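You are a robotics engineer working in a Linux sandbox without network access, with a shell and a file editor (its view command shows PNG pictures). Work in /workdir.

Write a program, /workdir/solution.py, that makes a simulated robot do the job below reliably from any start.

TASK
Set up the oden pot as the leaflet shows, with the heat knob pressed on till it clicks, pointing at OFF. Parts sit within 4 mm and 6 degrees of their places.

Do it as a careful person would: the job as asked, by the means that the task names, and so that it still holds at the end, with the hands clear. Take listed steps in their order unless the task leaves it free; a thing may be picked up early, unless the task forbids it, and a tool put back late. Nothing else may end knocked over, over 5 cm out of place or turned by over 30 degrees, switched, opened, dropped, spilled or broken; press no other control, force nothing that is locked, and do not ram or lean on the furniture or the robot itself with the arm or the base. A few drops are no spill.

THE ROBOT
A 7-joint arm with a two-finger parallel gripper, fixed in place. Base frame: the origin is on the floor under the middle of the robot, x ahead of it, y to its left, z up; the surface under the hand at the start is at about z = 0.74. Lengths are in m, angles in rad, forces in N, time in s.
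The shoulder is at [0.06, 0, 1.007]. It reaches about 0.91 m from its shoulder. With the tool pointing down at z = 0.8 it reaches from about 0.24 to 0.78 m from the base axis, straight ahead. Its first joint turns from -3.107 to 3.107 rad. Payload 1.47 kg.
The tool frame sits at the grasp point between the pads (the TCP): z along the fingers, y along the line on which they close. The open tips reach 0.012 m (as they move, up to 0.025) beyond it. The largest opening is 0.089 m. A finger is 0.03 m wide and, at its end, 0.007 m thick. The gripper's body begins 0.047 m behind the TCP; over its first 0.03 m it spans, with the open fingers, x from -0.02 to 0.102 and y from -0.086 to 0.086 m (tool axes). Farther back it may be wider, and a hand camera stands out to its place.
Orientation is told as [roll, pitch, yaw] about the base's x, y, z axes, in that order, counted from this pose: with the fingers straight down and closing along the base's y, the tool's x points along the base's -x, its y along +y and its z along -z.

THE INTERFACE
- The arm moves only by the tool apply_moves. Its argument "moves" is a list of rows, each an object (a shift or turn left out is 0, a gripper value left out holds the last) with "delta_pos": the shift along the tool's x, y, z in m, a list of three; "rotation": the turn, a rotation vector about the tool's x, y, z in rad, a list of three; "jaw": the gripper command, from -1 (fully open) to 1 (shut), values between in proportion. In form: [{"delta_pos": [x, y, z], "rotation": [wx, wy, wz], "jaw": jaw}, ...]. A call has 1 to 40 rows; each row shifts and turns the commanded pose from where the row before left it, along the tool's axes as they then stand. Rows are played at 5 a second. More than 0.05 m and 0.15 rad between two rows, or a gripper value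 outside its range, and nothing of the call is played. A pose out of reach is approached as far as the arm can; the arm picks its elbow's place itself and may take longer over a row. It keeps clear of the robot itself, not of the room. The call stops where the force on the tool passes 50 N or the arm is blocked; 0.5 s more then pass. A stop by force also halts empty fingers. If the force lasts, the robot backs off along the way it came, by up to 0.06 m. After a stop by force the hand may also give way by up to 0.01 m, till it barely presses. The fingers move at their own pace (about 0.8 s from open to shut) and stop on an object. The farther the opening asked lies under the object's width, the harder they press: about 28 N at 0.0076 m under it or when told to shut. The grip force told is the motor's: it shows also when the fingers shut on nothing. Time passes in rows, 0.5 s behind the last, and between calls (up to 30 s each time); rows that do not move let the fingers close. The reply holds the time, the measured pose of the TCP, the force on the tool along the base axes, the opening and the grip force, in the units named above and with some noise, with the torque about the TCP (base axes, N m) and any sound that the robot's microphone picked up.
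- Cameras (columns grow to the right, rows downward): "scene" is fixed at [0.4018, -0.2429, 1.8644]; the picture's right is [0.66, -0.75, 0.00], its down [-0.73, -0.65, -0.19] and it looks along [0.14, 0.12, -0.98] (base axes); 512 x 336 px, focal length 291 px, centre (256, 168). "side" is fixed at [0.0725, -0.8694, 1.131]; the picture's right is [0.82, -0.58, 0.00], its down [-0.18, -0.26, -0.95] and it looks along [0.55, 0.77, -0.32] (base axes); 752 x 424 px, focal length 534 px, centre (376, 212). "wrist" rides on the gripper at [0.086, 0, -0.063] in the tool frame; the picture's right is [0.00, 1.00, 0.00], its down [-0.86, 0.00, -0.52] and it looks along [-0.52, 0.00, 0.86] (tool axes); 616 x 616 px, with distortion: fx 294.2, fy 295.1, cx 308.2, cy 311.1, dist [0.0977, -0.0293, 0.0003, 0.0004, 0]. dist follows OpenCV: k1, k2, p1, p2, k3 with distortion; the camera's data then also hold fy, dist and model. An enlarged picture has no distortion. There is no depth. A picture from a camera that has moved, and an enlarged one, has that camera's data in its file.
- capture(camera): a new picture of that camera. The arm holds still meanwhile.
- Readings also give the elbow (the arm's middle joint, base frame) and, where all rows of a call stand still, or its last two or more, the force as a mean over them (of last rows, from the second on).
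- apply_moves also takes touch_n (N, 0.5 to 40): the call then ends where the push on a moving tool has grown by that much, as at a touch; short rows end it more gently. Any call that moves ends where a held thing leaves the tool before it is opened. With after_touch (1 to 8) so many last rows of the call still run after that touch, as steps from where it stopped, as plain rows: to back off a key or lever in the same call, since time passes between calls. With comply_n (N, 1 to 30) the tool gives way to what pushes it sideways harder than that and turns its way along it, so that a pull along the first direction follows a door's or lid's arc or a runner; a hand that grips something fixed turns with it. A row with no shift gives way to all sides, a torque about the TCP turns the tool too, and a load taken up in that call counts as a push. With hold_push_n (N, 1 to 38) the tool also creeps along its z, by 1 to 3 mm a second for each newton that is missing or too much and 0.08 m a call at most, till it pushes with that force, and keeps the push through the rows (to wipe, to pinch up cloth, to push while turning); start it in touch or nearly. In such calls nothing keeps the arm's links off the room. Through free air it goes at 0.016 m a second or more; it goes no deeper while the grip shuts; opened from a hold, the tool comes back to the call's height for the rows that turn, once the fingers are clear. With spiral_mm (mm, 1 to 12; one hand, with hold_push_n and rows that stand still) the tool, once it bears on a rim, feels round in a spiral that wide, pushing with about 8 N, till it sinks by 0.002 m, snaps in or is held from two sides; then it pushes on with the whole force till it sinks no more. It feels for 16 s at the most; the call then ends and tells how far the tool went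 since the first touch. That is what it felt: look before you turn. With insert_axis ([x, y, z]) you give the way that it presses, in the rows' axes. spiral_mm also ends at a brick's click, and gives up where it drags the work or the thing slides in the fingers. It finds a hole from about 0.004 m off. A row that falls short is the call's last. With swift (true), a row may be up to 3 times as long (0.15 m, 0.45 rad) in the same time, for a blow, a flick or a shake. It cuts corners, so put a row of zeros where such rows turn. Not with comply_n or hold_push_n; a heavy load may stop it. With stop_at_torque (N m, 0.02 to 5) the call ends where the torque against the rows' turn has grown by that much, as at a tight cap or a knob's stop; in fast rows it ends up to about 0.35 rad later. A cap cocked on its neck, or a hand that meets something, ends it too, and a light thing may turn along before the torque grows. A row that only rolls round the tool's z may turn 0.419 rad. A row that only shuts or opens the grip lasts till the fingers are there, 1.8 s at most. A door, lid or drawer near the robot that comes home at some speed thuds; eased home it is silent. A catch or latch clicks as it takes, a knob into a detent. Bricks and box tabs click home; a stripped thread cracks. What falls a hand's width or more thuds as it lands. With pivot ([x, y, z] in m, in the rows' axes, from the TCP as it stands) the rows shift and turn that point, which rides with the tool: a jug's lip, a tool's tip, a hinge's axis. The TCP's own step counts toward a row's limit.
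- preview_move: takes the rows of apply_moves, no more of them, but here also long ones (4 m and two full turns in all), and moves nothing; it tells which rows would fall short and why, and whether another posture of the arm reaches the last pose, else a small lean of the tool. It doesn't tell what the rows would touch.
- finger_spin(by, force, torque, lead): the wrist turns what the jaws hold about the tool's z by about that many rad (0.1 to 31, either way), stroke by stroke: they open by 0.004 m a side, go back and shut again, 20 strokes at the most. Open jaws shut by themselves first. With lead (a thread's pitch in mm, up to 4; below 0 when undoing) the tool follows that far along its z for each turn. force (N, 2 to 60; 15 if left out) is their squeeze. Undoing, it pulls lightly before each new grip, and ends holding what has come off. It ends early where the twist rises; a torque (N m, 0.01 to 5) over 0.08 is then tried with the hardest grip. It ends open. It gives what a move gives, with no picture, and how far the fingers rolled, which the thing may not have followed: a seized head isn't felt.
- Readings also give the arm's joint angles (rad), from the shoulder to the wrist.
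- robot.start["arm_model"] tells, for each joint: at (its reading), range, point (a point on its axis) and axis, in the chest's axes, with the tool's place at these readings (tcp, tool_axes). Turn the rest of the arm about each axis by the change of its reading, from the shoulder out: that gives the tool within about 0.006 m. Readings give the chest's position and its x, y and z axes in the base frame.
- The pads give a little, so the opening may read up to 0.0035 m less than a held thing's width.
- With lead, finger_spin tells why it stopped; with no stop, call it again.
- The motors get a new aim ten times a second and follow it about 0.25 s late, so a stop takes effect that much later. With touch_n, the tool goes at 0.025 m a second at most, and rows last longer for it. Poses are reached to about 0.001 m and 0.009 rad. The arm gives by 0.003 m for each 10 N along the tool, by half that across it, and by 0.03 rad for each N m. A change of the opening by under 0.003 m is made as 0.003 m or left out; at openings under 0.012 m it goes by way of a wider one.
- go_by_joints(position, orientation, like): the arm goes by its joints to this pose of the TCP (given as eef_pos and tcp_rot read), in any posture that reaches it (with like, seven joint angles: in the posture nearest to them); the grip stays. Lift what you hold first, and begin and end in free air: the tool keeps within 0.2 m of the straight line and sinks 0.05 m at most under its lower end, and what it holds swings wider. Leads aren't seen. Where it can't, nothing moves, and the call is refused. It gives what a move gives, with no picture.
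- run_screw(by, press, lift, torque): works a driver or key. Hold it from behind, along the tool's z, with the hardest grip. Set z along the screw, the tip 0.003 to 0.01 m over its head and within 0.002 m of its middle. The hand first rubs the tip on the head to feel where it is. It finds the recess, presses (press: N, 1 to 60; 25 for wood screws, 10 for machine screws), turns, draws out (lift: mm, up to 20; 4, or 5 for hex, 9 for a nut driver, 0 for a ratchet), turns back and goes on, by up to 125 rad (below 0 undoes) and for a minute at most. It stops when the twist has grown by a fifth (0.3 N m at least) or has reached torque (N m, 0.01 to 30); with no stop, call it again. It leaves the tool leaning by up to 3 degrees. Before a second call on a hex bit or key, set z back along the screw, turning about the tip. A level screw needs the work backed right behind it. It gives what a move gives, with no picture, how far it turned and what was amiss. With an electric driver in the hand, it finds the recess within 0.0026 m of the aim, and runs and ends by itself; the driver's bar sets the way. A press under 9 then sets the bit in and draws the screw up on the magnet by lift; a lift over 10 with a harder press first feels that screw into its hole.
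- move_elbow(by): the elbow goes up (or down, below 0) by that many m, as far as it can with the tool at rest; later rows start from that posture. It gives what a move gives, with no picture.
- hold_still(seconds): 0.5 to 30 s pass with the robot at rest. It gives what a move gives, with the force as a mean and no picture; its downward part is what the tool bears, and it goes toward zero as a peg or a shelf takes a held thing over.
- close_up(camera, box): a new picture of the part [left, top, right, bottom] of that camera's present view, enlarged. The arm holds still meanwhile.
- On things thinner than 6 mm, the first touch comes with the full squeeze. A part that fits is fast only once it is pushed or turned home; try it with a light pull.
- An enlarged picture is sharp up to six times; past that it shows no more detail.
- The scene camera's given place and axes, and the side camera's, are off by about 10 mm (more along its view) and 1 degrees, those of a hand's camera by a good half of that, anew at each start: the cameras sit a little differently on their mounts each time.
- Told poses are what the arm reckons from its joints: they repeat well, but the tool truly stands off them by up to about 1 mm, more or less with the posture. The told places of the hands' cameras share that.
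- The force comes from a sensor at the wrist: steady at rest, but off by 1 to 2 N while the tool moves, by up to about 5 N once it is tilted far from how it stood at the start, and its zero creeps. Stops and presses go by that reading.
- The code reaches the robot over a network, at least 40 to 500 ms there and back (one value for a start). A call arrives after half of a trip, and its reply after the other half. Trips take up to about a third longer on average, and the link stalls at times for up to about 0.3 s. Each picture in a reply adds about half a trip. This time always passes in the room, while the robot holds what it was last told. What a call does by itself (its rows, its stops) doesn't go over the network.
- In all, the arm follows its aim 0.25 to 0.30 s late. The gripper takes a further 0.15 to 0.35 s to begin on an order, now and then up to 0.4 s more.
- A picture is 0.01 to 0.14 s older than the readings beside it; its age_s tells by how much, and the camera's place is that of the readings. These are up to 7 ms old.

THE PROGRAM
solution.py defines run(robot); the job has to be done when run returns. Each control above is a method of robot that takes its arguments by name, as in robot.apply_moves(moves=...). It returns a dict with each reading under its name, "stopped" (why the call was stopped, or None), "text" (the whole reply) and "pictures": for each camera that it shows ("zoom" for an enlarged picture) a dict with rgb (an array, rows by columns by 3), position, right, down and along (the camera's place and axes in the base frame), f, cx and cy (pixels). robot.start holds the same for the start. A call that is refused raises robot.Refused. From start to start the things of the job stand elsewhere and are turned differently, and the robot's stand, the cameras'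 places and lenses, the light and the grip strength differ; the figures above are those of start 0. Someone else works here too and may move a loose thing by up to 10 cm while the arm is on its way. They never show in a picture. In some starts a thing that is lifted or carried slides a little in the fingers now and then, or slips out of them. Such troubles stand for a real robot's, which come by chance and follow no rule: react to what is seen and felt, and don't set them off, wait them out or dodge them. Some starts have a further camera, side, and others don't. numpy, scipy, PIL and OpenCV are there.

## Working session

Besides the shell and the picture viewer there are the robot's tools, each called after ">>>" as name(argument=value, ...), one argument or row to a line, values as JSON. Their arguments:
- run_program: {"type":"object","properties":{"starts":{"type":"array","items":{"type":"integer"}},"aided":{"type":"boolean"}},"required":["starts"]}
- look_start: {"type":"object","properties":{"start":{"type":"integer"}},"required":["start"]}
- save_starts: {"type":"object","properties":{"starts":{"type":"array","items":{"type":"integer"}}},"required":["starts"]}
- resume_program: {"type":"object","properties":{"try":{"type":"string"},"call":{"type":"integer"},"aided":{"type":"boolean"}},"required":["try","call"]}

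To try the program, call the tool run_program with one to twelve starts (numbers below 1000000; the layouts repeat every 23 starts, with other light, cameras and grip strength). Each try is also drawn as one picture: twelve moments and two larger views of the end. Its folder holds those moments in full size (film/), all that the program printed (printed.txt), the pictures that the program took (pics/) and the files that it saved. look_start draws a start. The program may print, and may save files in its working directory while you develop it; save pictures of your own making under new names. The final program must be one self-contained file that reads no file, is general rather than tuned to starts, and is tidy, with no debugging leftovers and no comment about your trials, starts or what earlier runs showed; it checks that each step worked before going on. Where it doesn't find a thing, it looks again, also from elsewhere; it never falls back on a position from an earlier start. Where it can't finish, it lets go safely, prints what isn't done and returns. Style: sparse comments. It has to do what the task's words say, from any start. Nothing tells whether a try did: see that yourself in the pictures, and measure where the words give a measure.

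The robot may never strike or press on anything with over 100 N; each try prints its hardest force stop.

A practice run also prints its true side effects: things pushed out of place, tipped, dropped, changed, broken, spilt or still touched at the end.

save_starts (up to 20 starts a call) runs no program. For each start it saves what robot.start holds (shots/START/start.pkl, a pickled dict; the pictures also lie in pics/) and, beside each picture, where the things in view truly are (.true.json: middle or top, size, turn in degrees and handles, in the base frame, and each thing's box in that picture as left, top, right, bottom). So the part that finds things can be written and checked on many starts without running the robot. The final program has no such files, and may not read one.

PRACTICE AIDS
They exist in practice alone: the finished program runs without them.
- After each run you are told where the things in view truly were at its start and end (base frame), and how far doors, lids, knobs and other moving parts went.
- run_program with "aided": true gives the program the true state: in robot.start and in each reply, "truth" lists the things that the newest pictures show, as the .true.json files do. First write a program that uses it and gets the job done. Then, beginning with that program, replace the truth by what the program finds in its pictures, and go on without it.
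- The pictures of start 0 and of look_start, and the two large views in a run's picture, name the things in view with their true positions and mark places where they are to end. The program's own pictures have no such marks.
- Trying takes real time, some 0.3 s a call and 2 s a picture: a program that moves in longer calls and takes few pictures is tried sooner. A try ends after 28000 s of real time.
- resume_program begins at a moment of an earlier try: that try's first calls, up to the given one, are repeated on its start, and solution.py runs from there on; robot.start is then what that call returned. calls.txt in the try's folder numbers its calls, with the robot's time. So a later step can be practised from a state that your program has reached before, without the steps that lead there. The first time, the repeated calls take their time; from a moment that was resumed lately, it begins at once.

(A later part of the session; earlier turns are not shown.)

```bash
cd /workdir; cat > solution.py <<'E'
import numpy as np, json
def run(robot):
    r=robot.close_up(camera='side', box=[395,80,640,270])
    print(r['text'])
    for b in ([430,100,520,160],[500,105,580,165],[555,115,630,170],[415,140,500,195],[490,145,565,205],[545,150,620,210],[400,180,500,240],[490,185,600,260]):
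        r=robot.close_up(camera='side', box=b)
    print({k:(v if k!='rgb' else v.shape) for k,v in r['pictures']['zoom'].items()})
    print(r.keys())
    print(dir(robot))
E
python3 - <<'E'
import json,glob,pickle
for s in range(23):
    d=pickle.load(open(f'shots/{s}/start.pkl','rb'))
    print(s,d['eef_pos'],d['tcp_rot'],d['chest position'],d['joint angles'],list(d['pictures']), d['pictures']['scene']['position'],d['pictures']['scene']['f'],d['pictures']['scene']['rgb'].shape,d['pictures']['wrist']['f'],d['pictures']['wrist']['rgb'].shape)
    t=json.load(open(f'shots/{s}/pics/000_scene.true.json'))
    for x in t['things']: print('    ',x['name'],x['centre'],x['size'],x['yaw'],x['tilt'],x['foot_top_z'])
E
```

```text
0 [0.4416, 0.0949, 1.1026] [0.0, 0.0, 0.0] [0.0001, 0.0001, 1.0068] [1.541, -0.604, -0.929, 1.916, -0.473, 1.611, -2.454] ['scene', 'wrist', 'side'] [ 0.4018 -0.2429  1.8644] 290.8 (336, 512, 3) 294.2 (616, 616, 3)
     oden heater [0.483, -0.029, 0.781] [0.312, 0.19, 0.082] 85.0 0 [0.74, 0.822]
     inner pan [0.429, 0.282, 0.775] [0.22, 0.16, 0.07] -74.0 0 [0.74, 0.81]
     long divider [0.676, 0.324, 0.778] [0.212, 0.003, 0.056] -76.0 4 [0.75, 0.806]
     short divider [0.606, 0.308, 0.778] [0.152, 0.003, 0.056] -76.0 4 [0.75, 0.806]
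     short divider [0.641, 0.316, 0.778] [0.152, 0.003, 0.056] -76.0 4 [0.75, 0.806]
     tofu basket [0.607, -0.497, 0.768] [0.056, 0.056, 0.057] -110.0 0 [0.74, 0.797]
     pierced lid [0.447, -0.307, 0.758] [0.11, 0.166, 0.036] 62.0 0 [0.74, 0.776]
     plain lid [0.667, -0.28, 0.758] [0.11, 0.166, 0.036] 180.0 0 [0.74, 0.776]
     sake warmer [0.726, 0.077, 0.802] [0.049, 0.049, 0.125] 61.0 0 [0.74, 0.865]
     mustard pot [0.718, -0.477, 0.767] [0.046, 0.046, 0.055] 167.0 0 [0.74, 0.795]
     heat knob [0.412, -0.455, 0.75] [0.034, 0.034, 0.02] -60.0 0 [0.74, 0.76]
1 [0.4089, 0.1787, 1.0654] [0.0, -0.002, 0.0] [-0.0, -0.0, 1.007] [1.237, -0.382, -0.63, 2.056, -0.225, 1.403, -2.461] ['scene', 'wrist', 'side'] [ 0.3196 -0.1495  1.9076] 369.2 (336, 512, 3) 294.2 (616, 616, 3)
     oden heater [0.477, -0.058, 0.781] [0.312, 0.19, 0.082] -171.0 0 [0.74, 0.822]
     inner pan [0.448, 0.254, 0.775] [0.22, 0.16, 0.07] 148.0 0 [0.74, 0.81]
     long divider [0.704, 0.202, 0.778] [0.212, 0.003, 0.056] -95.0 4 [0.75, 0.806]
     short divider [0.632, 0.209, 0.778] [0.152, 0.003, 0.056] -95.0 4 [0.75, 0.806]
     short divider [0.668, 0.206, 0.778] [0.152, 0.003, 0.056] -95.0 4 [0.75, 0.806]
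     tofu basket [0.405, -0.477, 0.768] [0.056, 0.056, 0.057] -35.0 0 [0.74, 0.797]
     pierced lid [0.393, -0.317, 0.758] [0.11, 0.166, 0.036] 11.0 0 [0.74, 0.776]
     plain lid [0.667, -0.342, 0.758] [0.11, 0.166, 0.036] -21.0 0 [0.74, 0.776]
     sake warmer [0.695, -0.109, 0.802] [0.049, 0.049, 0.125] 95.0 0 [0.74, 0.865]
     mustard pot [0.693, -0.572, 0.767] [0.046, 0.046, 0.055] 155.0 0 [0.74, 0.795]
     heat knob [0.614, -0.555, 0.75] [0.034, 0.034, 0.02] 86.0 0 [0.74, 0.76]
     divider stand [0.666, 0.206, 0.752] [0.13, 0.1, 0.024] -95.0 0 [0.74, 0.764]
2 [0.4819, 0.0172, 1.038] [0.0, 0.0, 0.0] [0.0001, -0.0, 1.0069] [1.518, -0.672, -1.127, 2.004, -0.6, 1.485, -2.59] ['scene', 'wrist', 'side'] [ 0.1854 -0.4527  2.157 ] 461.6 (336, 512, 3) 294.2 (616, 616, 3)
     oden heater [0.376, -0.037, 0.781] [0.312, 0.19, 0.082] 61.0 0 [0.74, 0.822]
     inner pan [0.422, 0.324, 0.775] [0.22, 0.16, 0.07] 99.0 0 [0.74, 0.81]
     long divider [0.662, 0.095, 0.778] [0.212, 0.003, 0.056] -71.0 4 [0.75, 0.806]
     short divider [0.594, 0.072, 0.778] [0.152, 0.003, 0.056] -71.0 4 [0.75, 0.806]
     short divider [0.628, 0.083, 0.778] [0.152, 0.003, 0.056] -71.0 4 [0.75, 0.806]
     tofu basket [0.528, -0.424, 0.768] [0.056, 0.056, 0.057] -92.0 0 [0.74, 0.797]
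     pierced lid [0.366, -0.348, 0.758] [0.11, 0.166, 0.036] 123.0 0 [0.74, 0.776]
     plain lid [0.695, -0.354, 0.758] [0.11, 0.166, 0.036] 155.0 0 [0.74, 0.776]
     sake warmer [0.602, -0.102, 0.802] [0.049, 0.049, 0.125] 159.0 0 [0.74, 0.865]
     mustard pot [0.673, -0.193, 0.767] [0.046, 0.046, 0.055] -170.0 0 [0.74, 0.795]
     heat knob [0.483, -0.516, 0.75] [0.034, 0.034, 0.02] 48.0 0 [0.74, 0.76]
     divider stand [0.626, 0.083, 0.752] [0.13, 0.1, 0.024] -71.0 0 [0.74, 0.764]
3 [0.4143, -0.3371, 1.0261] [0.0, 0.0, 0.0] [-0.0, 0.0001, 1.0071] [-1.23, 0.038, 0.48, 1.829, -0.019, 1.276, 2.395] ['scene', 'wrist', 'side'] [ 0.3441 -0.0786  1.9014] 392.5 (336, 512, 3) 294.2 (616, 616, 3)
     oden heater [0.483, 0.099, 0.781] [0.312, 0.19, 0.082] -86.0 0 [0.74, 0.822]
     inner pan [0.434, 0.428, 0.775] [0.22, 0.16, 0.07] 44.0 0 [0.74, 0.81]
     long divider [0.72, 0.26, 0.778] [0.212, 0.003, 0.056] -63.0 4 [0.75, 0.806]
     short divider [0.656, 0.227, 0.778] [0.152, 0.003, 0.056] -63.0 4 [0.75, 0.806]
     short divider [0.688, 0.243, 0.778] [0.152, 0.003, 0.056] -63.0 4 [0.75, 0.806]
     tofu basket [0.74, -0.257, 0.768] [0.056, 0.056, 0.057] 66.0 0 [0.74, 0.797]
     pierced lid [0.347, -0.185, 0.758] [0.11, 0.166, 0.036] 177.0 0 [0.74, 0.776]
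     plain lid [0.615, -0.183, 0.758] [0.11, 0.166, 0.036] 170.0 0 [0.74, 0.776]
     sake warmer [0.701, -0.038, 0.802] [0.049, 0.049, 0.125] 48.0 0 [0.74, 0.865]
     mustard pot [0.575, -0.425, 0.767] [0.046, 0.046, 0.055] 108.0 0 [0.74, 0.795]
     heat knob [0.636, -0.329, 0.75] [0.034, 0.034, 0.02] 22.0 0 [0.74, 0.76]
4 [0.3871, -0.1175, 1.0608] [0.0, 0.0, 0.0] [0.0002, 0.0001, 1.0071] [-1.777, -0.984, 0.876, 2.138, 0.703, 1.723, 2.079] ['scene', 'wrist', 'side'] [ 0.3579 -0.1497  1.9138] 287.0 (336, 512, 3) 294.2 (616, 616, 3)
     oden heater [0.533, 0.009, 0.781] [0.312, 0.19, 0.082] -92.0 0 [0.74, 0.822]
     inner pan [0.399, 0.315, 0.775] [0.22, 0.16, 0.07] 106.0 0 [0.74, 0.81]
     long divider [0.716, 0.3, 0.778] [0.212, 0.003, 0.056] -100.0 4 [0.75, 0.806]
     short divider [0.645, 0.312, 0.778] [0.152, 0.003, 0.056] -100.0 4 [0.75, 0.806]
     short divider [0.68, 0.306, 0.778] [0.152, 0.003, 0.056] -100.0 4 [0.75, 0.806]
     tofu basket [0.826, -0.387, 0.768] [0.056, 0.056, 0.057] -174.0 0 [0.74, 0.797]
     pierced lid [0.351, -0.267, 0.758] [0.11, 0.166, 0.036] 34.0 0 [0.74, 0.776]
     plain lid [0.738, -0.231, 0.758] [0.11, 0.166, 0.036] -5.0 0 [0.74, 0.776]
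     sake warmer [0.755, -0.018, 0.802] [0.049, 0.049, 0.125] -65.0 0 [0.74, 0.865]
     mustard pot [0.476, -0.467, 0.767] [0.046, 0.046, 0.055] -76.0 0 [0.74, 0.795]
     heat knob [0.448, -0.548, 0.75] [0.034, 0.034, 0.02] -50.0 0 [0.74, 0.76]
5 [0.4158, -0.2024, 1.0762] [0.0, 0.001, -0.002] [-0.0001, -0.0, 1.007] [-0.757, -0.239, 0.209, 1.972, 0.049, 1.405, 2.581] ['scene', 'wrist', 'side'] [0.3471 0.0254 1.9005] 386.1 (336, 512, 3) 294.2 (616, 616, 3)
     oden heater [0.545, -0.113, 0.781] [0.312, 0.19, 0.082] -89.0 0 [0.74, 0.822]
     inner pan [0.398, 0.189, 0.775] [0.22, 0.16, 0.07] -23.0 0 [0.74, 0.81]
     long divider [0.723, 0.219, 0.778] [0.212, 0.003, 0.056] -60.0 4 [0.75, 0.806]
     short divider [0.661, 0.183, 0.778] [0.152, 0.003, 0.056] -60.0 4 [0.75, 0.806]
     short divider [0.692, 0.201, 0.778] [0.152, 0.003, 0.056] -60.0 4 [0.75, 0.806]
     tofu basket [0.652, -0.635, 0.768] [0.056, 0.056, 0.057] 69.0 0 [0.74, 0.797]
     pierced lid [0.557, -0.378, 0.758] [0.11, 0.166, 0.036] 11.0 0 [0.74, 0.776]
     plain lid [0.731, -0.297, 0.758] [0.11, 0.166, 0.036] 1.0 0 [0.74, 0.776]
     sake warmer [0.723, -0.162, 0.802] [0.049, 0.049, 0.125] 11.0 0 [0.74, 0.865]
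     mustard pot [0.673, -0.528, 0.767] [0.046, 0.046, 0.055] 118.0 0 [0.74, 0.795]
     heat knob [0.567, -0.509, 0.75] [0.034, 0.034, 0.02] 17.0 0 [0.74, 0.76]
6 [0.3974, 0.1824, 1.0739] [0.0, 0.0, 0.0] [-0.0, -0.0, 1.0071] [1.145, -0.386, -0.529, 2.058, -0.194, 1.424, -2.464] ['scene', 'wrist', 'side'] [ 0.3231 -0.1268  1.8931] 296.7 (336, 512, 3) 294.2 (616, 616, 3)
     oden heater [0.504, -0.062, 0.781] [0.312, 0.19, 0.082] -9.0 0 [0.74, 0.822]
     inner pan [0.434, 0.267, 0.775] [0.22, 0.16, 0.07] -22.0 0 [0.74, 0.81]
     long divider [0.739, 0.217, 0.778] [0.212, 0.003, 0.056] -73.0 4 [0.75, 0.806]
     short divider [0.67, 0.196, 0.778] [0.152, 0.003, 0.056] -73.0 4 [0.75, 0.806]
     short divider [0.705, 0.206, 0.778] [0.152, 0.003, 0.056] -73.0 4 [0.75, 0.806]
     tofu basket [0.379, -0.504, 0.768] [0.056, 0.056, 0.057] 105.0 0 [0.74, 0.797]
     pierced lid [0.346, -0.298, 0.758] [0.11, 0.166, 0.036] 106.0 0 [0.74, 0.776]
     plain lid [0.605, -0.376, 0.758] [0.11, 0.166, 0.036] -35.0 0 [0.74, 0.776]
     sake warmer [0.772, -0.352, 0.802] [0.049, 0.049, 0.125] 97.0 0 [0.74, 0.865]
     mustard pot [0.594, -0.566, 0.767] [0.046, 0.046, 0.055] -82.0 0 [0.74, 0.795]
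     heat knob [0.474, -0.524, 0.75] [0.034, 0.034, 0.02] 67.0 0 [0.74, 0.76]
     divider stand [0.703, 0.206, 0.752] [0.13, 0.1, 0.024] -73.0 0 [0.74, 0.764]
7 [0.4011, -0.148, 1.0769] [0.0, -0.004, 0.002] [-0.0, -0.0001, 1.0071] [-1.716, -0.745, 0.894, 2.051, 0.559, 1.606, 2.189] ['scene', 'wrist', 'side'] [0.7425 0.0389 1.9287] 406.5 (336, 512, 3) 294.2 (616, 616, 3)
     oden heater [0.505, 0.008, 0.781] [0.312, 0.19, 0.082] 80.0 0 [0.74, 0.822]
     inner pan [0.425, 0.366, 0.775] [0.22, 0.16, 0.07] 83.0 0 [0.74, 0.81]
     long divider [0.72, 0.316, 0.778] [0.212, 0.003, 0.056] -56.0 4 [0.75, 0.806]
     short divider [0.66, 0.275, 0.778] [0.152, 0.003, 0.056] -56.0 4 [0.75, 0.806]
     short divider [0.69, 0.295, 0.778] [0.152, 0.003, 0.056] -56.0 4 [0.75, 0.806]
     tofu basket [0.351, -0.225, 0.768] [0.056, 0.056, 0.057] 88.0 0 [0.74, 0.797]
     pierced lid [0.506, -0.282, 0.758] [0.11, 0.166, 0.036] 3.0 0 [0.74, 0.776]
     plain lid [0.662, -0.301, 0.758] [0.11, 0.166, 0.036] -10.0 0 [0.74, 0.776]
     sake warmer [0.693, -0.09, 0.802] [0.049, 0.049, 0.125] -144.0 0 [0.74, 0.865]
     mustard pot [0.78, -0.489, 0.767] [0.046, 0.046, 0.055] 35.0 0 [0.74, 0.795]
     heat knob [0.511, -0.518, 0.75] [0.034, 0.034, 0.02] 175.0 0 [0.74, 0.76]
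8 [0.449, -0.289, 1.0039] [0.0, -0.002, 0.002] [-0.0, -0.0, 1.0069] [-0.578, 0.028, -0.063, 1.902, 0.003, 1.211, 2.499] ['scene', 'wrist', 'side'] [ 0.3987 -0.421   1.8247] 328.9 (336, 512, 3) 294.2 (616, 616, 3)
     oden heater [0.531, -0.038, 0.781] [0.312, 0.19, 0.082] -160.0 0 [0.74, 0.822]
     inner pan [0.455, 0.245, 0.775] [0.22, 0.16, 0.07] 8.0 0 [0.74, 0.81]
     long divider [0.737, 0.215, 0.778] [0.212, 0.003, 0.056] -90.0 4 [0.75, 0.806]
     short divider [0.665, 0.214, 0.778] [0.152, 0.003, 0.056] -90.0 4 [0.75, 0.806]
     short divider [0.701, 0.214, 0.778] [0.152, 0.003, 0.056] -90.0 4 [0.75, 0.806]
     tofu basket [0.591, -0.468, 0.768] [0.056, 0.056, 0.057] -145.0 0 [0.74, 0.797]
     pierced lid [0.534, -0.33, 0.758] [0.11, 0.166, 0.036] 112.0 0 [0.74, 0.776]
     plain lid [0.808, -0.394, 0.758] [0.11, 0.166, 0.036] 100.0 0 [0.74, 0.776]
     sake warmer [0.696, -0.228, 0.802] [0.049, 0.049, 0.125] 6.0 0 [0.74, 0.865]
     mustard pot [0.699, -0.531, 0.767] [0.046, 0.046, 0.055] -82.0 0 [0.74, 0.795]
     heat knob [0.349, -0.397, 0.75] [0.034, 0.034, 0.02] 73.0 0 [0.74, 0.76]
9 [0.4213, -0.2473, 1.0641] [0.0, 0.0, 0.003] [-0.0001, 0.0, 1.0067] [-0.644, -0.141, 0.04, 1.916, 0.005, 1.367, 2.534] ['scene', 'wrist', 'side'] [0.2214 0.1226 1.8578] 359.6 (336, 512, 3) 294.2 (616, 616, 3)
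     oden heater [0.428, 0.055, 0.781] [0.312, 0.19, 0.082] 172.0 0 [0.74, 0.822]
     inner pan [0.397, 0.31, 0.775] [0.22, 0.16, 0.07] 168.0 0 [0.74, 0.81]
     long divider [0.715, 0.244, 0.778] [0.212, 0.003, 0.056] -81.0 4 [0.75, 0.806]
     short divider [0.644, 0.233, 0.778] [0.152, 0.003, 0.056] -81.0 4 [0.75, 0.806]
     short divider [0.679, 0.238, 0.778] [0.152, 0.003, 0.056] -81.0 4 [0.75, 0.806]
     tofu basket [0.789, -0.384, 0.768] [0.056, 0.056, 0.057] -58.0 0 [0.74, 0.797]
     pierced lid [0.435, -0.229, 0.758] [0.11, 0.166, 0.036] -174.0 0 [0.74, 0.776]
     plain lid [0.664, -0.174, 0.758] [0.11, 0.166, 0.036] -167.0 0 [0.74, 0.776]
     sake warmer [0.675, 0.015, 0.802] [0.049, 0.049, 0.125] 104.0 0 [0.74, 0.865]
     mustard pot [0.669, -0.528, 0.767] [0.046, 0.046, 0.055] -157.0 0 [0.74, 0.795]
     heat knob [0.436, -0.423, 0.75] [0.034, 0.034, 0.02] -141.0 0 [0.74, 0.76]
10 [0.3895, -0.2499, 1.0614] [0.0, 0.0, 0.0] [-0.0001, 0.0002, 1.0069] [-0.686, -0.223, 0.031, 2.005, 0.007, 1.36, 2.485] ['scene', 'wrist', 'side'] [ 0.3508 -0.2212  1.8563] 279.2 (336, 512, 3) 294.2 (616, 616, 3)
     oden heater [0.507, -0.098, 0.781] [0.312, 0.19, 0.082] -87.0 0 [0.74, 0.822]
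     inner pan [0.492, 0.233, 0.775] [0.22, 0.16, 0.07] -143.0 0 [0.74, 0.81]
     long divider [0.751, 0.211, 0.778] [0.212, 0.003, 0.056] -76.0 4 [0.75, 0.806]
     short divider [0.681, 0.194, 0.778] [0.152, 0.003, 0.056] -76.0 4 [0.75, 0.806]
     short divider [0.716, 0.202, 0.778] [0.152, 0.003, 0.056] -76.0 4 [0.75, 0.806]
     tofu basket [0.368, -0.536, 0.768] [0.056, 0.056, 0.057] 144.0 0 [0.74, 0.797]
     pierced lid [0.392, -0.354, 0.758] [0.11, 0.166, 0.036] -109.0 0 [0.74, 0.776]
     plain lid [0.717, -0.382, 0.758] [0.11, 0.166, 0.036] -84.0 0 [0.74, 0.776]
     sake warmer [0.747, 0.023, 0.802] [0.049, 0.049, 0.125] 86.0 0 [0.74, 0.865]
     mustard pot [0.559, -0.472, 0.767] [0.046, 0.046, 0.055] -23.0 0 [0.74, 0.795]
     heat knob [0.494, -0.558, 0.75] [0.034, 0.034, 0.02] 171.0 0 [0.74, 0.76]
11 [0.2948, -0.3939, 1.0571] [0.0, 0.0, 0.0] [-0.0, 0.0, 1.007] [-1.018, -0.072, -0.016, 1.862, -0.002, 1.351, 2.108] ['scene', 'wrist', 'side'] [0.1454 0.0501 1.843 ] 424.8 (336, 512, 3) 294.2 (616, 616, 3)
     oden heater [0.496, -0.081, 0.781] [0.312, 0.19, 0.082] -170.0 0 [0.74, 0.822]
     inner pan [0.475, 0.184, 0.775] [0.22, 0.16, 0.07] -17.0 0 [0.74, 0.81]
     long divider [0.728, 0.191, 0.778] [0.212, 0.003, 0.056] -100.0 4 [0.75, 0.806]
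     short divider [0.657, 0.204, 0.778] [0.152, 0.003, 0.056] -100.0 4 [0.75, 0.806]
     short divider [0.692, 0.197, 0.778] [0.152, 0.003, 0.056] -100.0 4 [0.75, 0.806]
     tofu basket [0.756, -0.242, 0.768] [0.056, 0.056, 0.057] 16.0 0 [0.74, 0.797]
     pierced lid [0.501, -0.358, 0.758] [0.11, 0.166, 0.036] -29.0 0 [0.74, 0.776]
     plain lid [0.734, -0.467, 0.758] [0.11, 0.166, 0.036] -6.0 0 [0.74, 0.776]
     sake warmer [0.333, -0.259, 0.802] [0.049, 0.049, 0.125] 150.0 0 [0.74, 0.865]
     mustard pot [0.483, -0.577, 0.767] [0.046, 0.046, 0.055] 101.0 0 [0.74, 0.795]
     heat knob [0.434, -0.507, 0.75] [0.034, 0.034, 0.02] 149.0 0 [0.74, 0.76]
12 [0.426, -0.3225, 1.0594] [0.002, 0.0, 0.003] [-0.0001, -0.0001, 1.0071] [-0.73, 0.03, 0.007, 1.742, 0.0, 1.372, 2.416] ['scene', 'wrist', 'side'] [0.1051 0.2641 2.1839] 461.6 (336, 512, 3) 294.2 (616, 616, 3)
     oden heater [0.474, -0.054, 0.781] [0.312, 0.19, 0.082] 26.0 0 [0.74, 0.822]
     inner pan [0.491, 0.268, 0.775] [0.22, 0.16, 0.07] -89.0 0 [0.74, 0.81]
     long divider [0.75, 0.211, 0.778] [0.212, 0.003, 0.056] -113.0 4 [0.75, 0.806]
     short divider [0.683, 0.239, 0.778] [0.152, 0.003, 0.056] -113.0 4 [0.75, 0.806]
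     short divider [0.716, 0.225, 0.778] [0.152, 0.003, 0.056] -113.0 4 [0.75, 0.806]
     tofu basket [0.806, -0.438, 0.768] [0.056, 0.056, 0.057] -36.0 0 [0.74, 0.797]
     pierced lid [0.385, -0.33, 0.758] [0.11, 0.166, 0.036] -57.0 0 [0.74, 0.776]
     plain lid [0.65, -0.348, 0.758] [0.11, 0.166, 0.036] -1.0 0 [0.74, 0.776]
     sake warmer [0.703, -0.115, 0.802] [0.049, 0.049, 0.125] -106.0 0 [0.74, 0.865]
     mustard pot [0.769, -0.261, 0.767] [0.046, 0.046, 0.055] 149.0 0 [0.74, 0.795]
     heat knob [0.474, -0.475, 0.75] [0.034, 0.034, 0.02] -150.0 0 [0.74, 0.76]
13 [0.2503, -0.2984, 1.1025] [0.0, 0.0, 0.0] [0.0001, 0.0001, 1.0069] [-0.981, -0.412, -0.017, 2.054, -0.007, 1.499, 2.145] ['scene', 'wrist', 'side'] [0.1994 0.0674 1.8834] 373.6 (336, 512, 3) 294.2 (616, 616, 3)
     oden heater [0.505, -0.01, 0.781] [0.312, 0.19, 0.082] -92.0 0 [0.74, 0.822]
     inner pan [0.477, 0.35, 0.775] [0.22, 0.16, 0.07] -141.0 0 [0.74, 0.81]
     long divider [0.763, 0.177, 0.778] [0.212, 0.003, 0.056] -98.0 4 [0.75, 0.806]
     short divider [0.691, 0.188, 0.778] [0.152, 0.003, 0.056] -98.0 4 [0.75, 0.806]
     short divider [0.727, 0.182, 0.778] [0.152, 0.003, 0.056] -98.0 4 [0.75, 0.806]
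     tofu basket [0.551, -0.249, 0.768] [0.056, 0.056, 0.057] 127.0 0 [0.74, 0.797]
     pierced lid [0.353, -0.374, 0.758] [0.11, 0.166, 0.036] 143.0 0 [0.74, 0.776]
     plain lid [0.709, -0.307, 0.758] [0.11, 0.166, 0.036] -107.0 0 [0.74, 0.776]
     sake warmer [0.705, -0.046, 0.802] [0.049, 0.049, 0.125] -65.0 0 [0.74, 0.865]
     mustard pot [0.537, -0.447, 0.767] [0.046, 0.046, 0.055] 28.0 0 [0.74, 0.795]
     heat knob [0.615, -0.52, 0.75] [0.034, 0.034, 0.02] 57.0 0 [0.74, 0.76]
14 [0.4433, 0.1334, 1.0333] [0.002, -0.002, 0.002] [-0.0002, -0.0001, 1.0071] [1.436, -0.452, -0.918, 2.094, -0.363, 1.349, -2.489] ['scene', 'wrist', 'side'] [ 0.3603 -0.0967  1.8633] 366.2 (336, 512, 3) 294.2 (616, 616, 3)
     oden heater [0.467, 0.07, 0.781] [0.312, 0.19, 0.082] -178.0 0 [0.74, 0.822]
     inner pan [0.413, 0.362, 0.775] [0.22, 0.16, 0.07] 112.0 0 [0.74, 0.81]
     long divider [0.655, 0.315, 0.778] [0.212, 0.003, 0.056] -98.0 4 [0.75, 0.806]
     short divider [0.584, 0.326, 0.778] [0.152, 0.003, 0.056] -98.0 4 [0.75, 0.806]
     short divider [0.619, 0.32, 0.778] [0.152, 0.003, 0.056] -98.0 4 [0.75, 0.806]
     tofu basket [0.448, -0.344, 0.768] [0.056, 0.056, 0.057] 117.0 0 [0.74, 0.797]
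     pierced lid [0.444, -0.17, 0.758] [0.11, 0.166, 0.036] 69.0 0 [0.74, 0.776]
     plain lid [0.731, -0.194, 0.758] [0.11, 0.166, 0.036] -90.0 0 [0.74, 0.776]
     sake warmer [0.75, 0.218, 0.802] [0.049, 0.049, 0.125] -98.0 0 [0.74, 0.865]
     mustard pot [0.69, -0.37, 0.767] [0.046, 0.046, 0.055] 140.0 0 [0.74, 0.795]
     heat knob [0.561, -0.326, 0.75] [0.034, 0.034, 0.02] 57.0 0 [0.74, 0.76]
     divider stand [0.617, 0.321, 0.752] [0.13, 0.1, 0.024] -98.0 0 [0.74, 0.764]
15 [0.3699, 0.1285, 1.0777] [0.0, 0.0, 0.002] [-0.0001, -0.0, 1.007] [1.171, -0.604, -0.56, 2.169, -0.307, 1.504, -2.429] ['scene', 'wrist', 'side'] [0.3915 0.0383 1.9314] 390.9 (336, 512, 3) 294.2 (616, 616, 3)
     oden heater [0.459, 0.102, 0.781] [0.312, 0.19, 0.082] 161.0 0 [0.74, 0.822]
     inner pan [0.383, 0.415, 0.775] [0.22, 0.16, 0.07] -68.0 0 [0.74, 0.81]
     long divider [0.627, 0.417, 0.778] [0.212, 0.003, 0.056] -92.0 4 [0.75, 0.806]
     short divider [0.555, 0.419, 0.778] [0.152, 0.003, 0.056] -92.0 4 [0.75, 0.806]
     short divider [0.591, 0.418, 0.778] [0.152, 0.003, 0.056] -92.0 4 [0.75, 0.806]
     tofu basket [0.669, -0.372, 0.768] [0.056, 0.056, 0.057] 164.0 0 [0.74, 0.797]
     pierced lid [0.456, -0.166, 0.758] [0.11, 0.166, 0.036] 38.0 0 [0.74, 0.776]
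     plain lid [0.67, -0.209, 0.758] [0.11, 0.166, 0.036] 2.0 0 [0.74, 0.776]
     sake warmer [0.798, -0.167, 0.802] [0.049, 0.049, 0.125] 72.0 0 [0.74, 0.865]
     mustard pot [0.758, -0.385, 0.767] [0.046, 0.046, 0.055] 1.0 0 [0.74, 0.795]
     heat knob [0.482, -0.332, 0.75] [0.034, 0.034, 0.02] -165.0 0 [0.74, 0.76]
16 [0.4758, 0.0031, 1.0091] [0.0, 0.0, 0.002] [0.0001, 0.0, 1.007] [1.461, -0.698, -1.14, 2.094, -0.632, 1.421, -2.602] ['scene', 'wrist', 'side'] [ 0.1249 -0.1821  2.1528] 425.0 (336, 512, 3) 294.2 (616, 616, 3)
     oden heater [0.487, -0.079, 0.781] [0.312, 0.19, 0.082] 20.0 0 [0.74, 0.822]
     inner pan [0.465, 0.318, 0.775] [0.22, 0.16, 0.07] -175.0 0 [0.74, 0.81]
     long divider [0.766, 0.186, 0.778] [0.212, 0.003, 0.056] -83.0 4 [0.75, 0.806]
     short divider [0.695, 0.177, 0.778] [0.152, 0.003, 0.056] -83.0 4 [0.75, 0.806]
     short divider [0.731, 0.181, 0.778] [0.152, 0.003, 0.056] -83.0 4 [0.75, 0.806]
     tofu basket [0.452, -0.464, 0.768] [0.056, 0.056, 0.057] 55.0 0 [0.74, 0.797]
     pierced lid [0.412, -0.33, 0.758] [0.11, 0.166, 0.036] -91.0 0 [0.74, 0.776]
     plain lid [0.652, -0.347, 0.758] [0.11, 0.166, 0.036] 88.0 0 [0.74, 0.776]
     sake warmer [0.715, -0.226, 0.802] [0.049, 0.049, 0.125] 167.0 0 [0.74, 0.865]
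     mustard pot [0.802, -0.349, 0.767] [0.046, 0.046, 0.055] 56.0 0 [0.74, 0.795]
     heat knob [0.556, -0.446, 0.75] [0.034, 0.034, 0.02] -148.0 0 [0.74, 0.76]
     divider stand [0.729, 0.181, 0.752] [0.13, 0.1, 0.024] -83.0 0 [0.74, 0.764]
17 [0.4413, 0.3008, 1.0191] [0.0, 0.0, 0.0] [0.0001, 0.0001, 1.0071] [0.613, 0.026, 0.054, 1.861, -0.002, 1.255, -2.473] ['scene', 'wrist', 'side'] [ 0.2132 -0.3228  1.8746] 316.8 (336, 512, 3) 294.2 (616, 616, 3)
     oden heater [0.539, 0.024, 0.781] [0.312, 0.19, 0.082] -170.0 0 [0.74, 0.822]
     inner pan [0.407, 0.355, 0.775] [0.22, 0.16, 0.07] 79.0 0 [0.74, 0.81]
     long divider [0.725, 0.29, 0.778] [0.212, 0.003, 0.056] -75.0 4 [0.75, 0.806]
     short divider [0.656, 0.271, 0.778] [0.152, 0.003, 0.056] -75.0 4 [0.75, 0.806]
     short divider [0.691, 0.28, 0.778] [0.152, 0.003, 0.056] -75.0 4 [0.75, 0.806]
     tofu basket [0.678, -0.506, 0.768] [0.056, 0.056, 0.057] -157.0 0 [0.74, 0.797]
     pierced lid [0.341, -0.259, 0.758] [0.11, 0.166, 0.036] 96.0 0 [0.74, 0.776]
     plain lid [0.656, -0.281, 0.758] [0.11, 0.166, 0.036] 9.0 0 [0.74, 0.776]
     sake warmer [0.709, -0.141, 0.802] [0.049, 0.049, 0.125] -81.0 0 [0.74, 0.865]
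     mustard pot [0.509, -0.429, 0.767] [0.046, 0.046, 0.055] 141.0 0 [0.74, 0.795]
     heat knob [0.327, -0.384, 0.75] [0.034, 0.034, 0.02] 75.0 0 [0.74, 0.76]
     divider stand [0.689, 0.28, 0.752] [0.13, 0.1, 0.024] -75.0 0 [0.74, 0.764]
18 [0.4464, -0.2793, 1.0287] [-0.002, 0.002, -0.002] [0.0, -0.0001, 1.0069] [-0.628, -0.007, 0.003, 1.871, -0.002, 1.278, 2.519] ['scene', 'wrist', 'side'] [ 0.0176 -0.0887  2.2237] 461.6 (336, 512, 3) 294.2 (616, 616, 3)
     oden heater [0.521, -0.135, 0.781] [0.312, 0.19, 0.082] -89.0 0 [0.74, 0.822]
     inner pan [0.381, 0.223, 0.775] [0.22, 0.16, 0.07] -137.0 0 [0.74, 0.81]
     long divider [0.755, 0.029, 0.778] [0.212, 0.003, 0.056] -108.0 4 [0.75, 0.806]
     short divider [0.686, 0.051, 0.778] [0.152, 0.003, 0.056] -108.0 4 [0.75, 0.806]
     short divider [0.72, 0.04, 0.778] [0.152, 0.003, 0.056] -108.0 4 [0.75, 0.806]
     tofu basket [0.564, -0.647, 0.768] [0.056, 0.056, 0.057] 52.0 0 [0.74, 0.797]
     pierced lid [0.39, -0.418, 0.758] [0.11, 0.166, 0.036] 39.0 0 [0.74, 0.776]
     plain lid [0.78, -0.437, 0.758] [0.11, 0.166, 0.036] -78.0 0 [0.74, 0.776]
     sake warmer [0.695, -0.199, 0.802] [0.049, 0.049, 0.125] 127.0 0 [0.74, 0.865]
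     mustard pot [0.648, -0.576, 0.767] [0.046, 0.046, 0.055] -176.0 0 [0.74, 0.795]
     heat knob [0.531, -0.494, 0.75] [0.034, 0.034, 0.02] 17.0 0 [0.74, 0.76]
19 [0.4063, -0.183, 1.0306] [-0.002, 0.0, -0.002] [0.0001, 0.0, 1.0069] [-0.67, -0.298, 0.162, 2.161, 0.049, 1.276, 2.613] ['scene', 'wrist', 'side'] [0.3245 0.1297 1.9352] 385.4 (336, 512, 3) 294.2 (616, 616, 3)
     oden heater [0.422, 0.094, 0.781] [0.312, 0.19, 0.082] -140.0 0 [0.74, 0.822]
     inner pan [0.416, 0.428, 0.775] [0.22, 0.16, 0.07] -126.0 0 [0.74, 0.81]
     long divider [0.743, 0.23, 0.778] [0.212, 0.003, 0.056] -111.0 4 [0.75, 0.806]
     short divider [0.675, 0.256, 0.778] [0.152, 0.003, 0.056] -111.0 4 [0.75, 0.806]
     short divider [0.709, 0.243, 0.778] [0.152, 0.003, 0.056] -111.0 4 [0.75, 0.806]
     tofu basket [0.678, -0.044, 0.768] [0.056, 0.056, 0.057] 157.0 0 [0.74, 0.797]
     pierced lid [0.438, -0.264, 0.758] [0.11, 0.166, 0.036] -42.0 0 [0.74, 0.776]
     plain lid [0.636, -0.213, 0.758] [0.11, 0.166, 0.036] 10.0 0 [0.74, 0.776]
     sake warmer [0.683, 0.067, 0.802] [0.049, 0.049, 0.125] -161.0 0 [0.74, 0.865]
     mustard pot [0.757, -0.37, 0.767] [0.046, 0.046, 0.055] -97.0 0 [0.74, 0.795]
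     heat knob [0.624, -0.369, 0.75] [0.034, 0.034, 0.02] 20.0 0 [0.74, 0.76]
20 [0.422, -0.0592, 1.0751] [0.0, 0.0, 0.002] [0.0, 0.0001, 1.007] [-1.553, -0.84, 0.904, 2.056, 0.628, 1.667, 2.361] ['scene', 'wrist', 'side'] [ 0.3253 -0.1256  1.8688] 370.1 (336, 512, 3) 294.2 (616, 616, 3)
     oden heater [0.482, -0.109, 0.781] [0.312, 0.19, 0.082] -92.0 0 [0.74, 0.822]
     inner pan [0.35, 0.195, 0.775] [0.22, 0.16, 0.07] -96.0 0 [0.74, 0.81]
     long divider [0.66, 0.206, 0.778] [0.212, 0.003, 0.056] -125.0 4 [0.75, 0.806]
     short divider [0.601, 0.247, 0.778] [0.152, 0.003, 0.056] -125.0 4 [0.75, 0.806]
     short divider [0.631, 0.227, 0.778] [0.152, 0.003, 0.056] -125.0 4 [0.75, 0.806]
     tofu basket [0.558, -0.5, 0.768] [0.056, 0.056, 0.057] -59.0 0 [0.74, 0.797]
     pierced lid [0.403, -0.401, 0.758] [0.11, 0.166, 0.036] -2.0 0 [0.74, 0.776]
     plain lid [0.702, -0.388, 0.758] [0.11, 0.166, 0.036] -95.0 0 [0.74, 0.776]
     sake warmer [0.757, -0.145, 0.802] [0.049, 0.049, 0.125] 67.0 0 [0.74, 0.865]
     mustard pot [0.665, -0.542, 0.767] [0.046, 0.046, 0.055] 109.0 0 [0.74, 0.795]
     heat knob [0.357, -0.544, 0.75] [0.034, 0.034, 0.02] -22.0 0 [0.74, 0.76]
21 [0.2098, -0.3441, 1.0418] [0.0, 0.0, 0.0] [-0.0, 0.0002, 1.007] [-1.119, -0.351, -0.035, 2.178, -0.012, 1.316, 1.993] ['scene', 'wrist', 'side'] [ 0.3188 -0.1302  1.8875] 461.6 (336, 512, 3) 294.2 (616, 616, 3)
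     oden heater [0.512, -0.111, 0.781] [0.312, 0.19, 0.082] -87.0 0 [0.74, 0.822]
     inner pan [0.5, 0.187, 0.775] [0.22, 0.16, 0.07] -88.0 0 [0.74, 0.81]
     long divider [0.734, 0.14, 0.778] [0.212, 0.003, 0.056] -116.0 4 [0.75, 0.806]
     short divider [0.669, 0.171, 0.778] [0.152, 0.003, 0.056] -116.0 4 [0.75, 0.806]
     short divider [0.702, 0.156, 0.778] [0.152, 0.003, 0.056] -116.0 4 [0.75, 0.806]
     tofu basket [0.687, -0.558, 0.768] [0.056, 0.056, 0.057] 131.0 0 [0.74, 0.797]
     pierced lid [0.395, -0.401, 0.758] [0.11, 0.166, 0.036] -64.0 0 [0.74, 0.776]
     plain lid [0.62, -0.408, 0.758] [0.11, 0.166, 0.036] 0.0 0 [0.74, 0.776]
     sake warmer [0.735, -0.158, 0.802] [0.049, 0.049, 0.125] -24.0 0 [0.74, 0.865]
     mustard pot [0.741, -0.47, 0.767] [0.046, 0.046, 0.055] -150.0 0 [0.74, 0.795]
     heat knob [0.5, -0.56, 0.75] [0.034, 0.034, 0.02] -116.0 0 [0.74, 0.76]
22 [0.4372, -0.3059, 1.0575] [0.0, 0.0, 0.0] [-0.0001, 0.0001, 1.0069] [-0.637, 0.021, -0.045, 1.756, 0.002, 1.365, 2.459] ['scene', 'wrist', 'side'] [ 0.3335 -0.3241  1.8426] 361.7 (336, 512, 3) 294.2 (616, 616, 3)
     oden heater [0.517, -0.07, 0.781] [0.312, 0.19, 0.082] 84.0 0 [0.74, 0.822]
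     inner pan [0.404, 0.228, 0.775] [0.22, 0.16, 0.07] -5.0 0 [0.74, 0.81]
     long divider [0.678, 0.221, 0.778] [0.212, 0.003, 0.056] -88.0 4 [0.75, 0.806]
     short divider [0.606, 0.218, 0.778] [0.152, 0.003, 0.056] -88.0 4 [0.75, 0.806]
     short divider [0.642, 0.22, 0.778] [0.152, 0.003, 0.056] -88.0 4 [0.75, 0.806]
     tofu basket [0.601, -0.506, 0.768] [0.056, 0.056, 0.057] 57.0 0 [0.74, 0.797]
     pierced lid [0.524, -0.342, 0.758] [0.11, 0.166, 0.036] 9.0 0 [0.74, 0.776]
     plain lid [0.735, -0.31, 0.758] [0.11, 0.166, 0.036] 84.0 0 [0.74, 0.776]
     sake warmer [0.718, -0.056, 0.802] [0.049, 0.049, 0.125] 148.0 0 [0.74, 0.865]
     mustard pot [0.745, -0.501, 0.767] [0.046, 0.046, 0.055] -86.0 0 [0.74, 0.795]
     heat knob [0.472, -0.471, 0.75] [0.034, 0.034, 0.02] 154.0 0 [0.74, 0.76]
```

>>> run_program(
  starts=[0],
  aided=true,
)

```text
start 0: the program ran to its end; ended at 1 s after 9 calls; force stops 0; side effects: none; picture: runs/003_start0/film.png
truly, at the start (base frame, m): oden heater middle [0.483, -0.029, 0.781], turned 85.0 degrees; inner pan middle [0.429, 0.282, 0.775], turned -74.0 degrees; long divider middle [0.676, 0.324, 0.778], turned -76.0 degrees; short divider middle [0.606, 0.308, 0.778], turned -76.0 degrees; short divider middle [0.641, 0.316, 0.778], turned -76.0 degrees; tofu basket middle [0.607, -0.497, 0.768], turned -110.0 degrees; pierced lid middle [0.447, -0.307, 0.758], turned 62.0 degrees; plain lid middle [0.667, -0.28, 0.758], turned 180.0 degrees; sake warmer middle [0.726, 0.077, 0.802], turned 61.0 degrees; mustard pot middle [0.718, -0.477, 0.767], turned 167.0 degrees; heat knob middle [0.412, -0.455, 0.75], turned -60.0 degrees
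truly, at the end (base frame, m): oden heater middle [0.483, -0.029, 0.781], turned 85.0 degrees; inner pan middle [0.429, 0.282, 0.775], turned -74.0 degrees; long divider middle [0.676, 0.324, 0.778], turned -76.0 degrees; short divider middle [0.606, 0.308, 0.778], turned -76.0 degrees; short divider middle [0.641, 0.316, 0.778], turned -76.0 degrees; tofu basket middle [0.607, -0.497, 0.768], turned -110.0 degrees; pierced lid middle [0.447, -0.307, 0.758], turned 62.0 degrees; plain lid middle [0.667, -0.28, 0.758], turned 180.0 degrees; sake warmer middle [0.726, 0.077, 0.802], turned 61.0 degrees; mustard pot middle [0.718, -0.477, 0.767], turned 167.0 degrees; heat knob middle [0.412, -0.455, 0.75], turned -60.0 degrees
2.23 times; it has an f, cx and cy of its own
{'position': array([ 0.0725, -0.8694,  1.131 ]), 'right': array([ 0.8167, -0.5771,  0.    ]), 'down': array([-0.1841, -0.2606, -0.9477]), 'along': array([ 0.5469,  0.774 , -0.3191]), 'f': 3017.8, 'cx': -579.4, 'cy': 152.6, 'age_s': 0.112, 'rgb': (424, 752, 3)}
dict_keys(['stopped', 'text', '5.65 times; it has an f, cx and cy of its own', 'truth', 'pictures'])
['Refused', '__class__', '__delattr__', '__dict__', '__dir__', '__doc__', '__eq__', '__firstlineno__', '__format__', '__ge__', '__getattr__', '__getattribute__', '__getstate__', '__gt__', '__hash__', '__init__', '__init_subclass__', '__le__', '__lt__', '__module__', '__ne__', '__new__', '__reduce__', '__reduce_ex__', '__repr__', '__setattr__', '__sizeof__', '__static_attributes__', '__str__', '__subclasshook__', '__weakref__', '_answer', '_n', 'start']
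```

```bash
cd /workdir; ls -R runs/003_start0; cat runs/003_start0/printed.txt runs/003_start0/calls.txt
```

```text
runs/003_start0:
calls.txt
film
film.png
pics
printed.txt
solution.py

runs/003_start0/film:
00_0s.png
01_0s.png
02_0s.png
03_0s.png
04_0s.png
05_0s.png
06_1s.png
07_1s.png
08_1s.png
09_1s.png
10_1s.png
11_1s.png

runs/003_start0/pics:
000_scene.json
000_scene.png
000_side.json
000_side.png
000_wrist.json
000_wrist.png
001_zoom.json
001_zoom.png
002_zoom.json
002_zoom.png
003_zoom.json
003_zoom.png
004_zoom.json
004_zoom.png
005_zoom.json
005_zoom.png
006_zoom.json
006_zoom.png
007_zoom.json
007_zoom.png
008_zoom.json
008_zoom.png
009_zoom.json
009_zoom.png
2.23 times; it has an f, cx and cy of its own
{'position': array([ 0.0725, -0.8694,  1.131 ]), 'right': array([ 0.8167, -0.5771,  0.    ]), 'down': array([-0.1841, -0.2606, -0.9477]), 'along': array([ 0.5469,  0.774 , -0.3191]), 'f': 3017.8, 'cx': -579.4, 'cy': 152.6, 'age_s': 0.112, 'rgb': (424, 752, 3)}
dict_keys(['stopped', 'text', '5.65 times; it has an f, cx and cy of its own', 'truth', 'pictures'])
['Refused', '__class__', '__delattr__', '__dict__', '__dir__', '__doc__', '__eq__', '__firstlineno__', '__format__', '__ge__', '__getattr__', '__getattribute__', '__getstate__', '__gt__', '__hash__', '__init__', '__init_subclass__', '__le__', '__lt__', '__module__', '__ne__', '__new__', '__reduce__', '__reduce_ex__', '__repr__', '__setattr__', '__sizeof__', '__static_attributes__', '__str__', '__subclasshook__', '__weakref__', '_answer', '_n', 'start']
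1 0.1 s close_up
2 0.2 s close_up
3 0.3 s close_up
4 0.4 s close_up
5 0.5 s close_up
6 0.6 s close_up
7 0.7 s close_up
8 0.8 s close_up
9 0.9 s close_up
```

View /workdir/runs/003_start0/film.png

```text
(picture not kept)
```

View /workdir/runs/003_start0/pics/001_zoom.png

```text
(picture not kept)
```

```bash
cd /workdir; python3 -c "
import cv2,numpy as np
I=[cv2.imread(f'runs/003_start0/pics/00{i}_zoom.png') for i in range(2,10)]
cv2.imwrite('pics/a.png',np.vstack([np.hstack(I[0:2]),np.hstack(I[2:4])]))
cv2.imwrite('pics/b.png',np.vstack([np.hstack(I[4:6]),np.hstack(I[6:8])]))
"
```

```text
(no output)
```

View /workdir/pics/a.png

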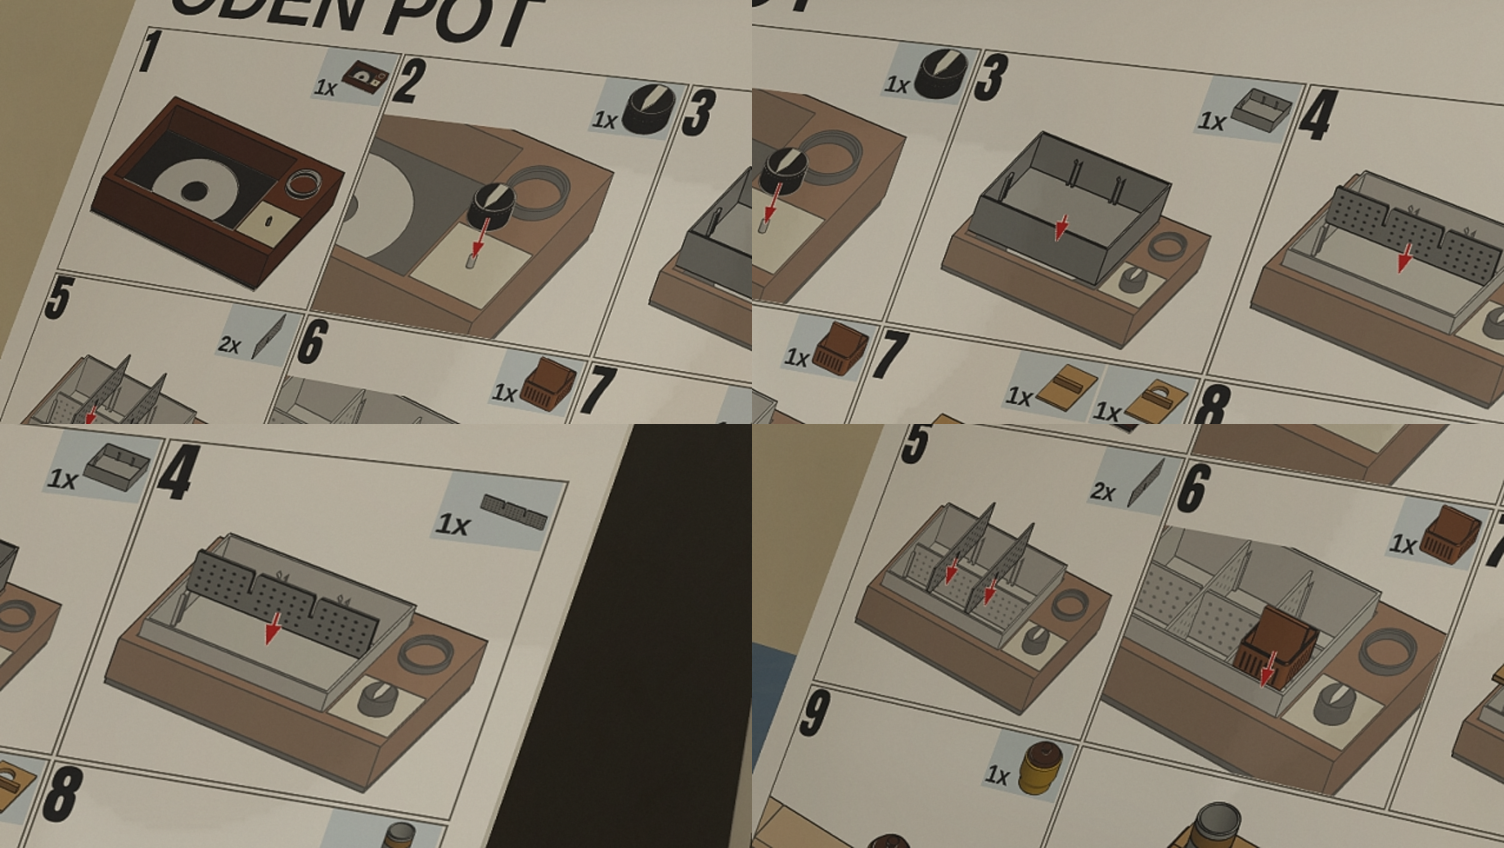

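View /workdir/pics/b.png

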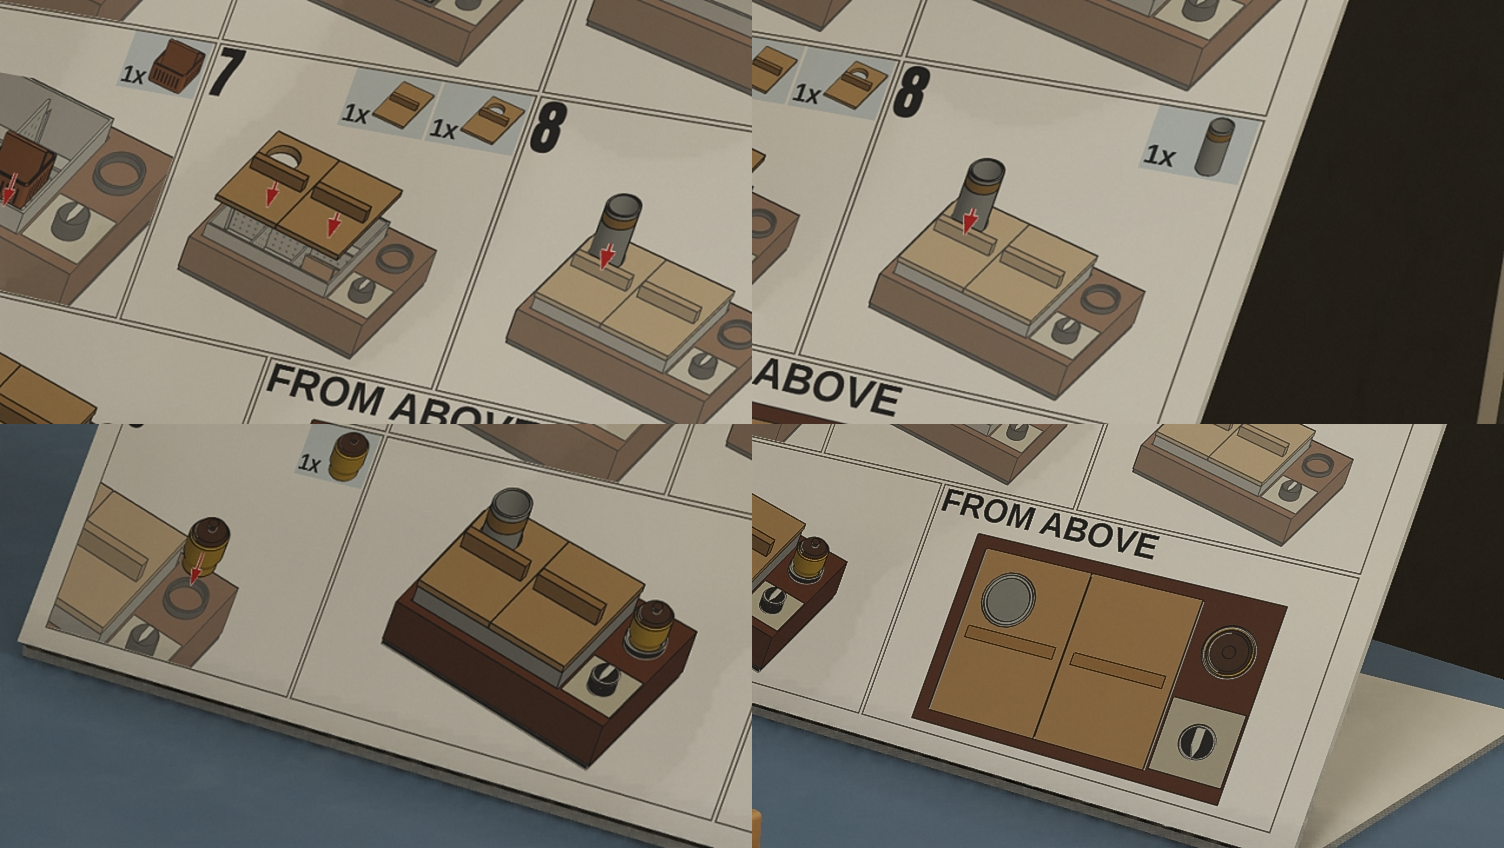

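```bash
cd /workdir; python3 -c "
import cv2,numpy as np,pickle
D=[pickle.load(open(f'shots/{s}/start.pkl','rb')) for s in range(23)]
def mont(cam,ids,n,fn):
    I=[]
    for s in ids:
        im=D[s]['pictures'][cam]['rgb'][:,:,::-1].copy(); cv2.putText(im,str(s),(5,25),0,0.8,(0,255,255),2); I.append(im)
    while len(I)%n: I.append(I[0]*0)
    cv2.imwrite(fn,np.vstack([np.hstack(I[i:i+n]) for i in range(0,len(I),n)]))
mont('scene',range(12),3,'pics/a.png')
mont('scene',range(12,23),3,'pics/b.png')
mont('side',range(1,9),2,'pics/c.png')
"
```

```text
(no output)
```

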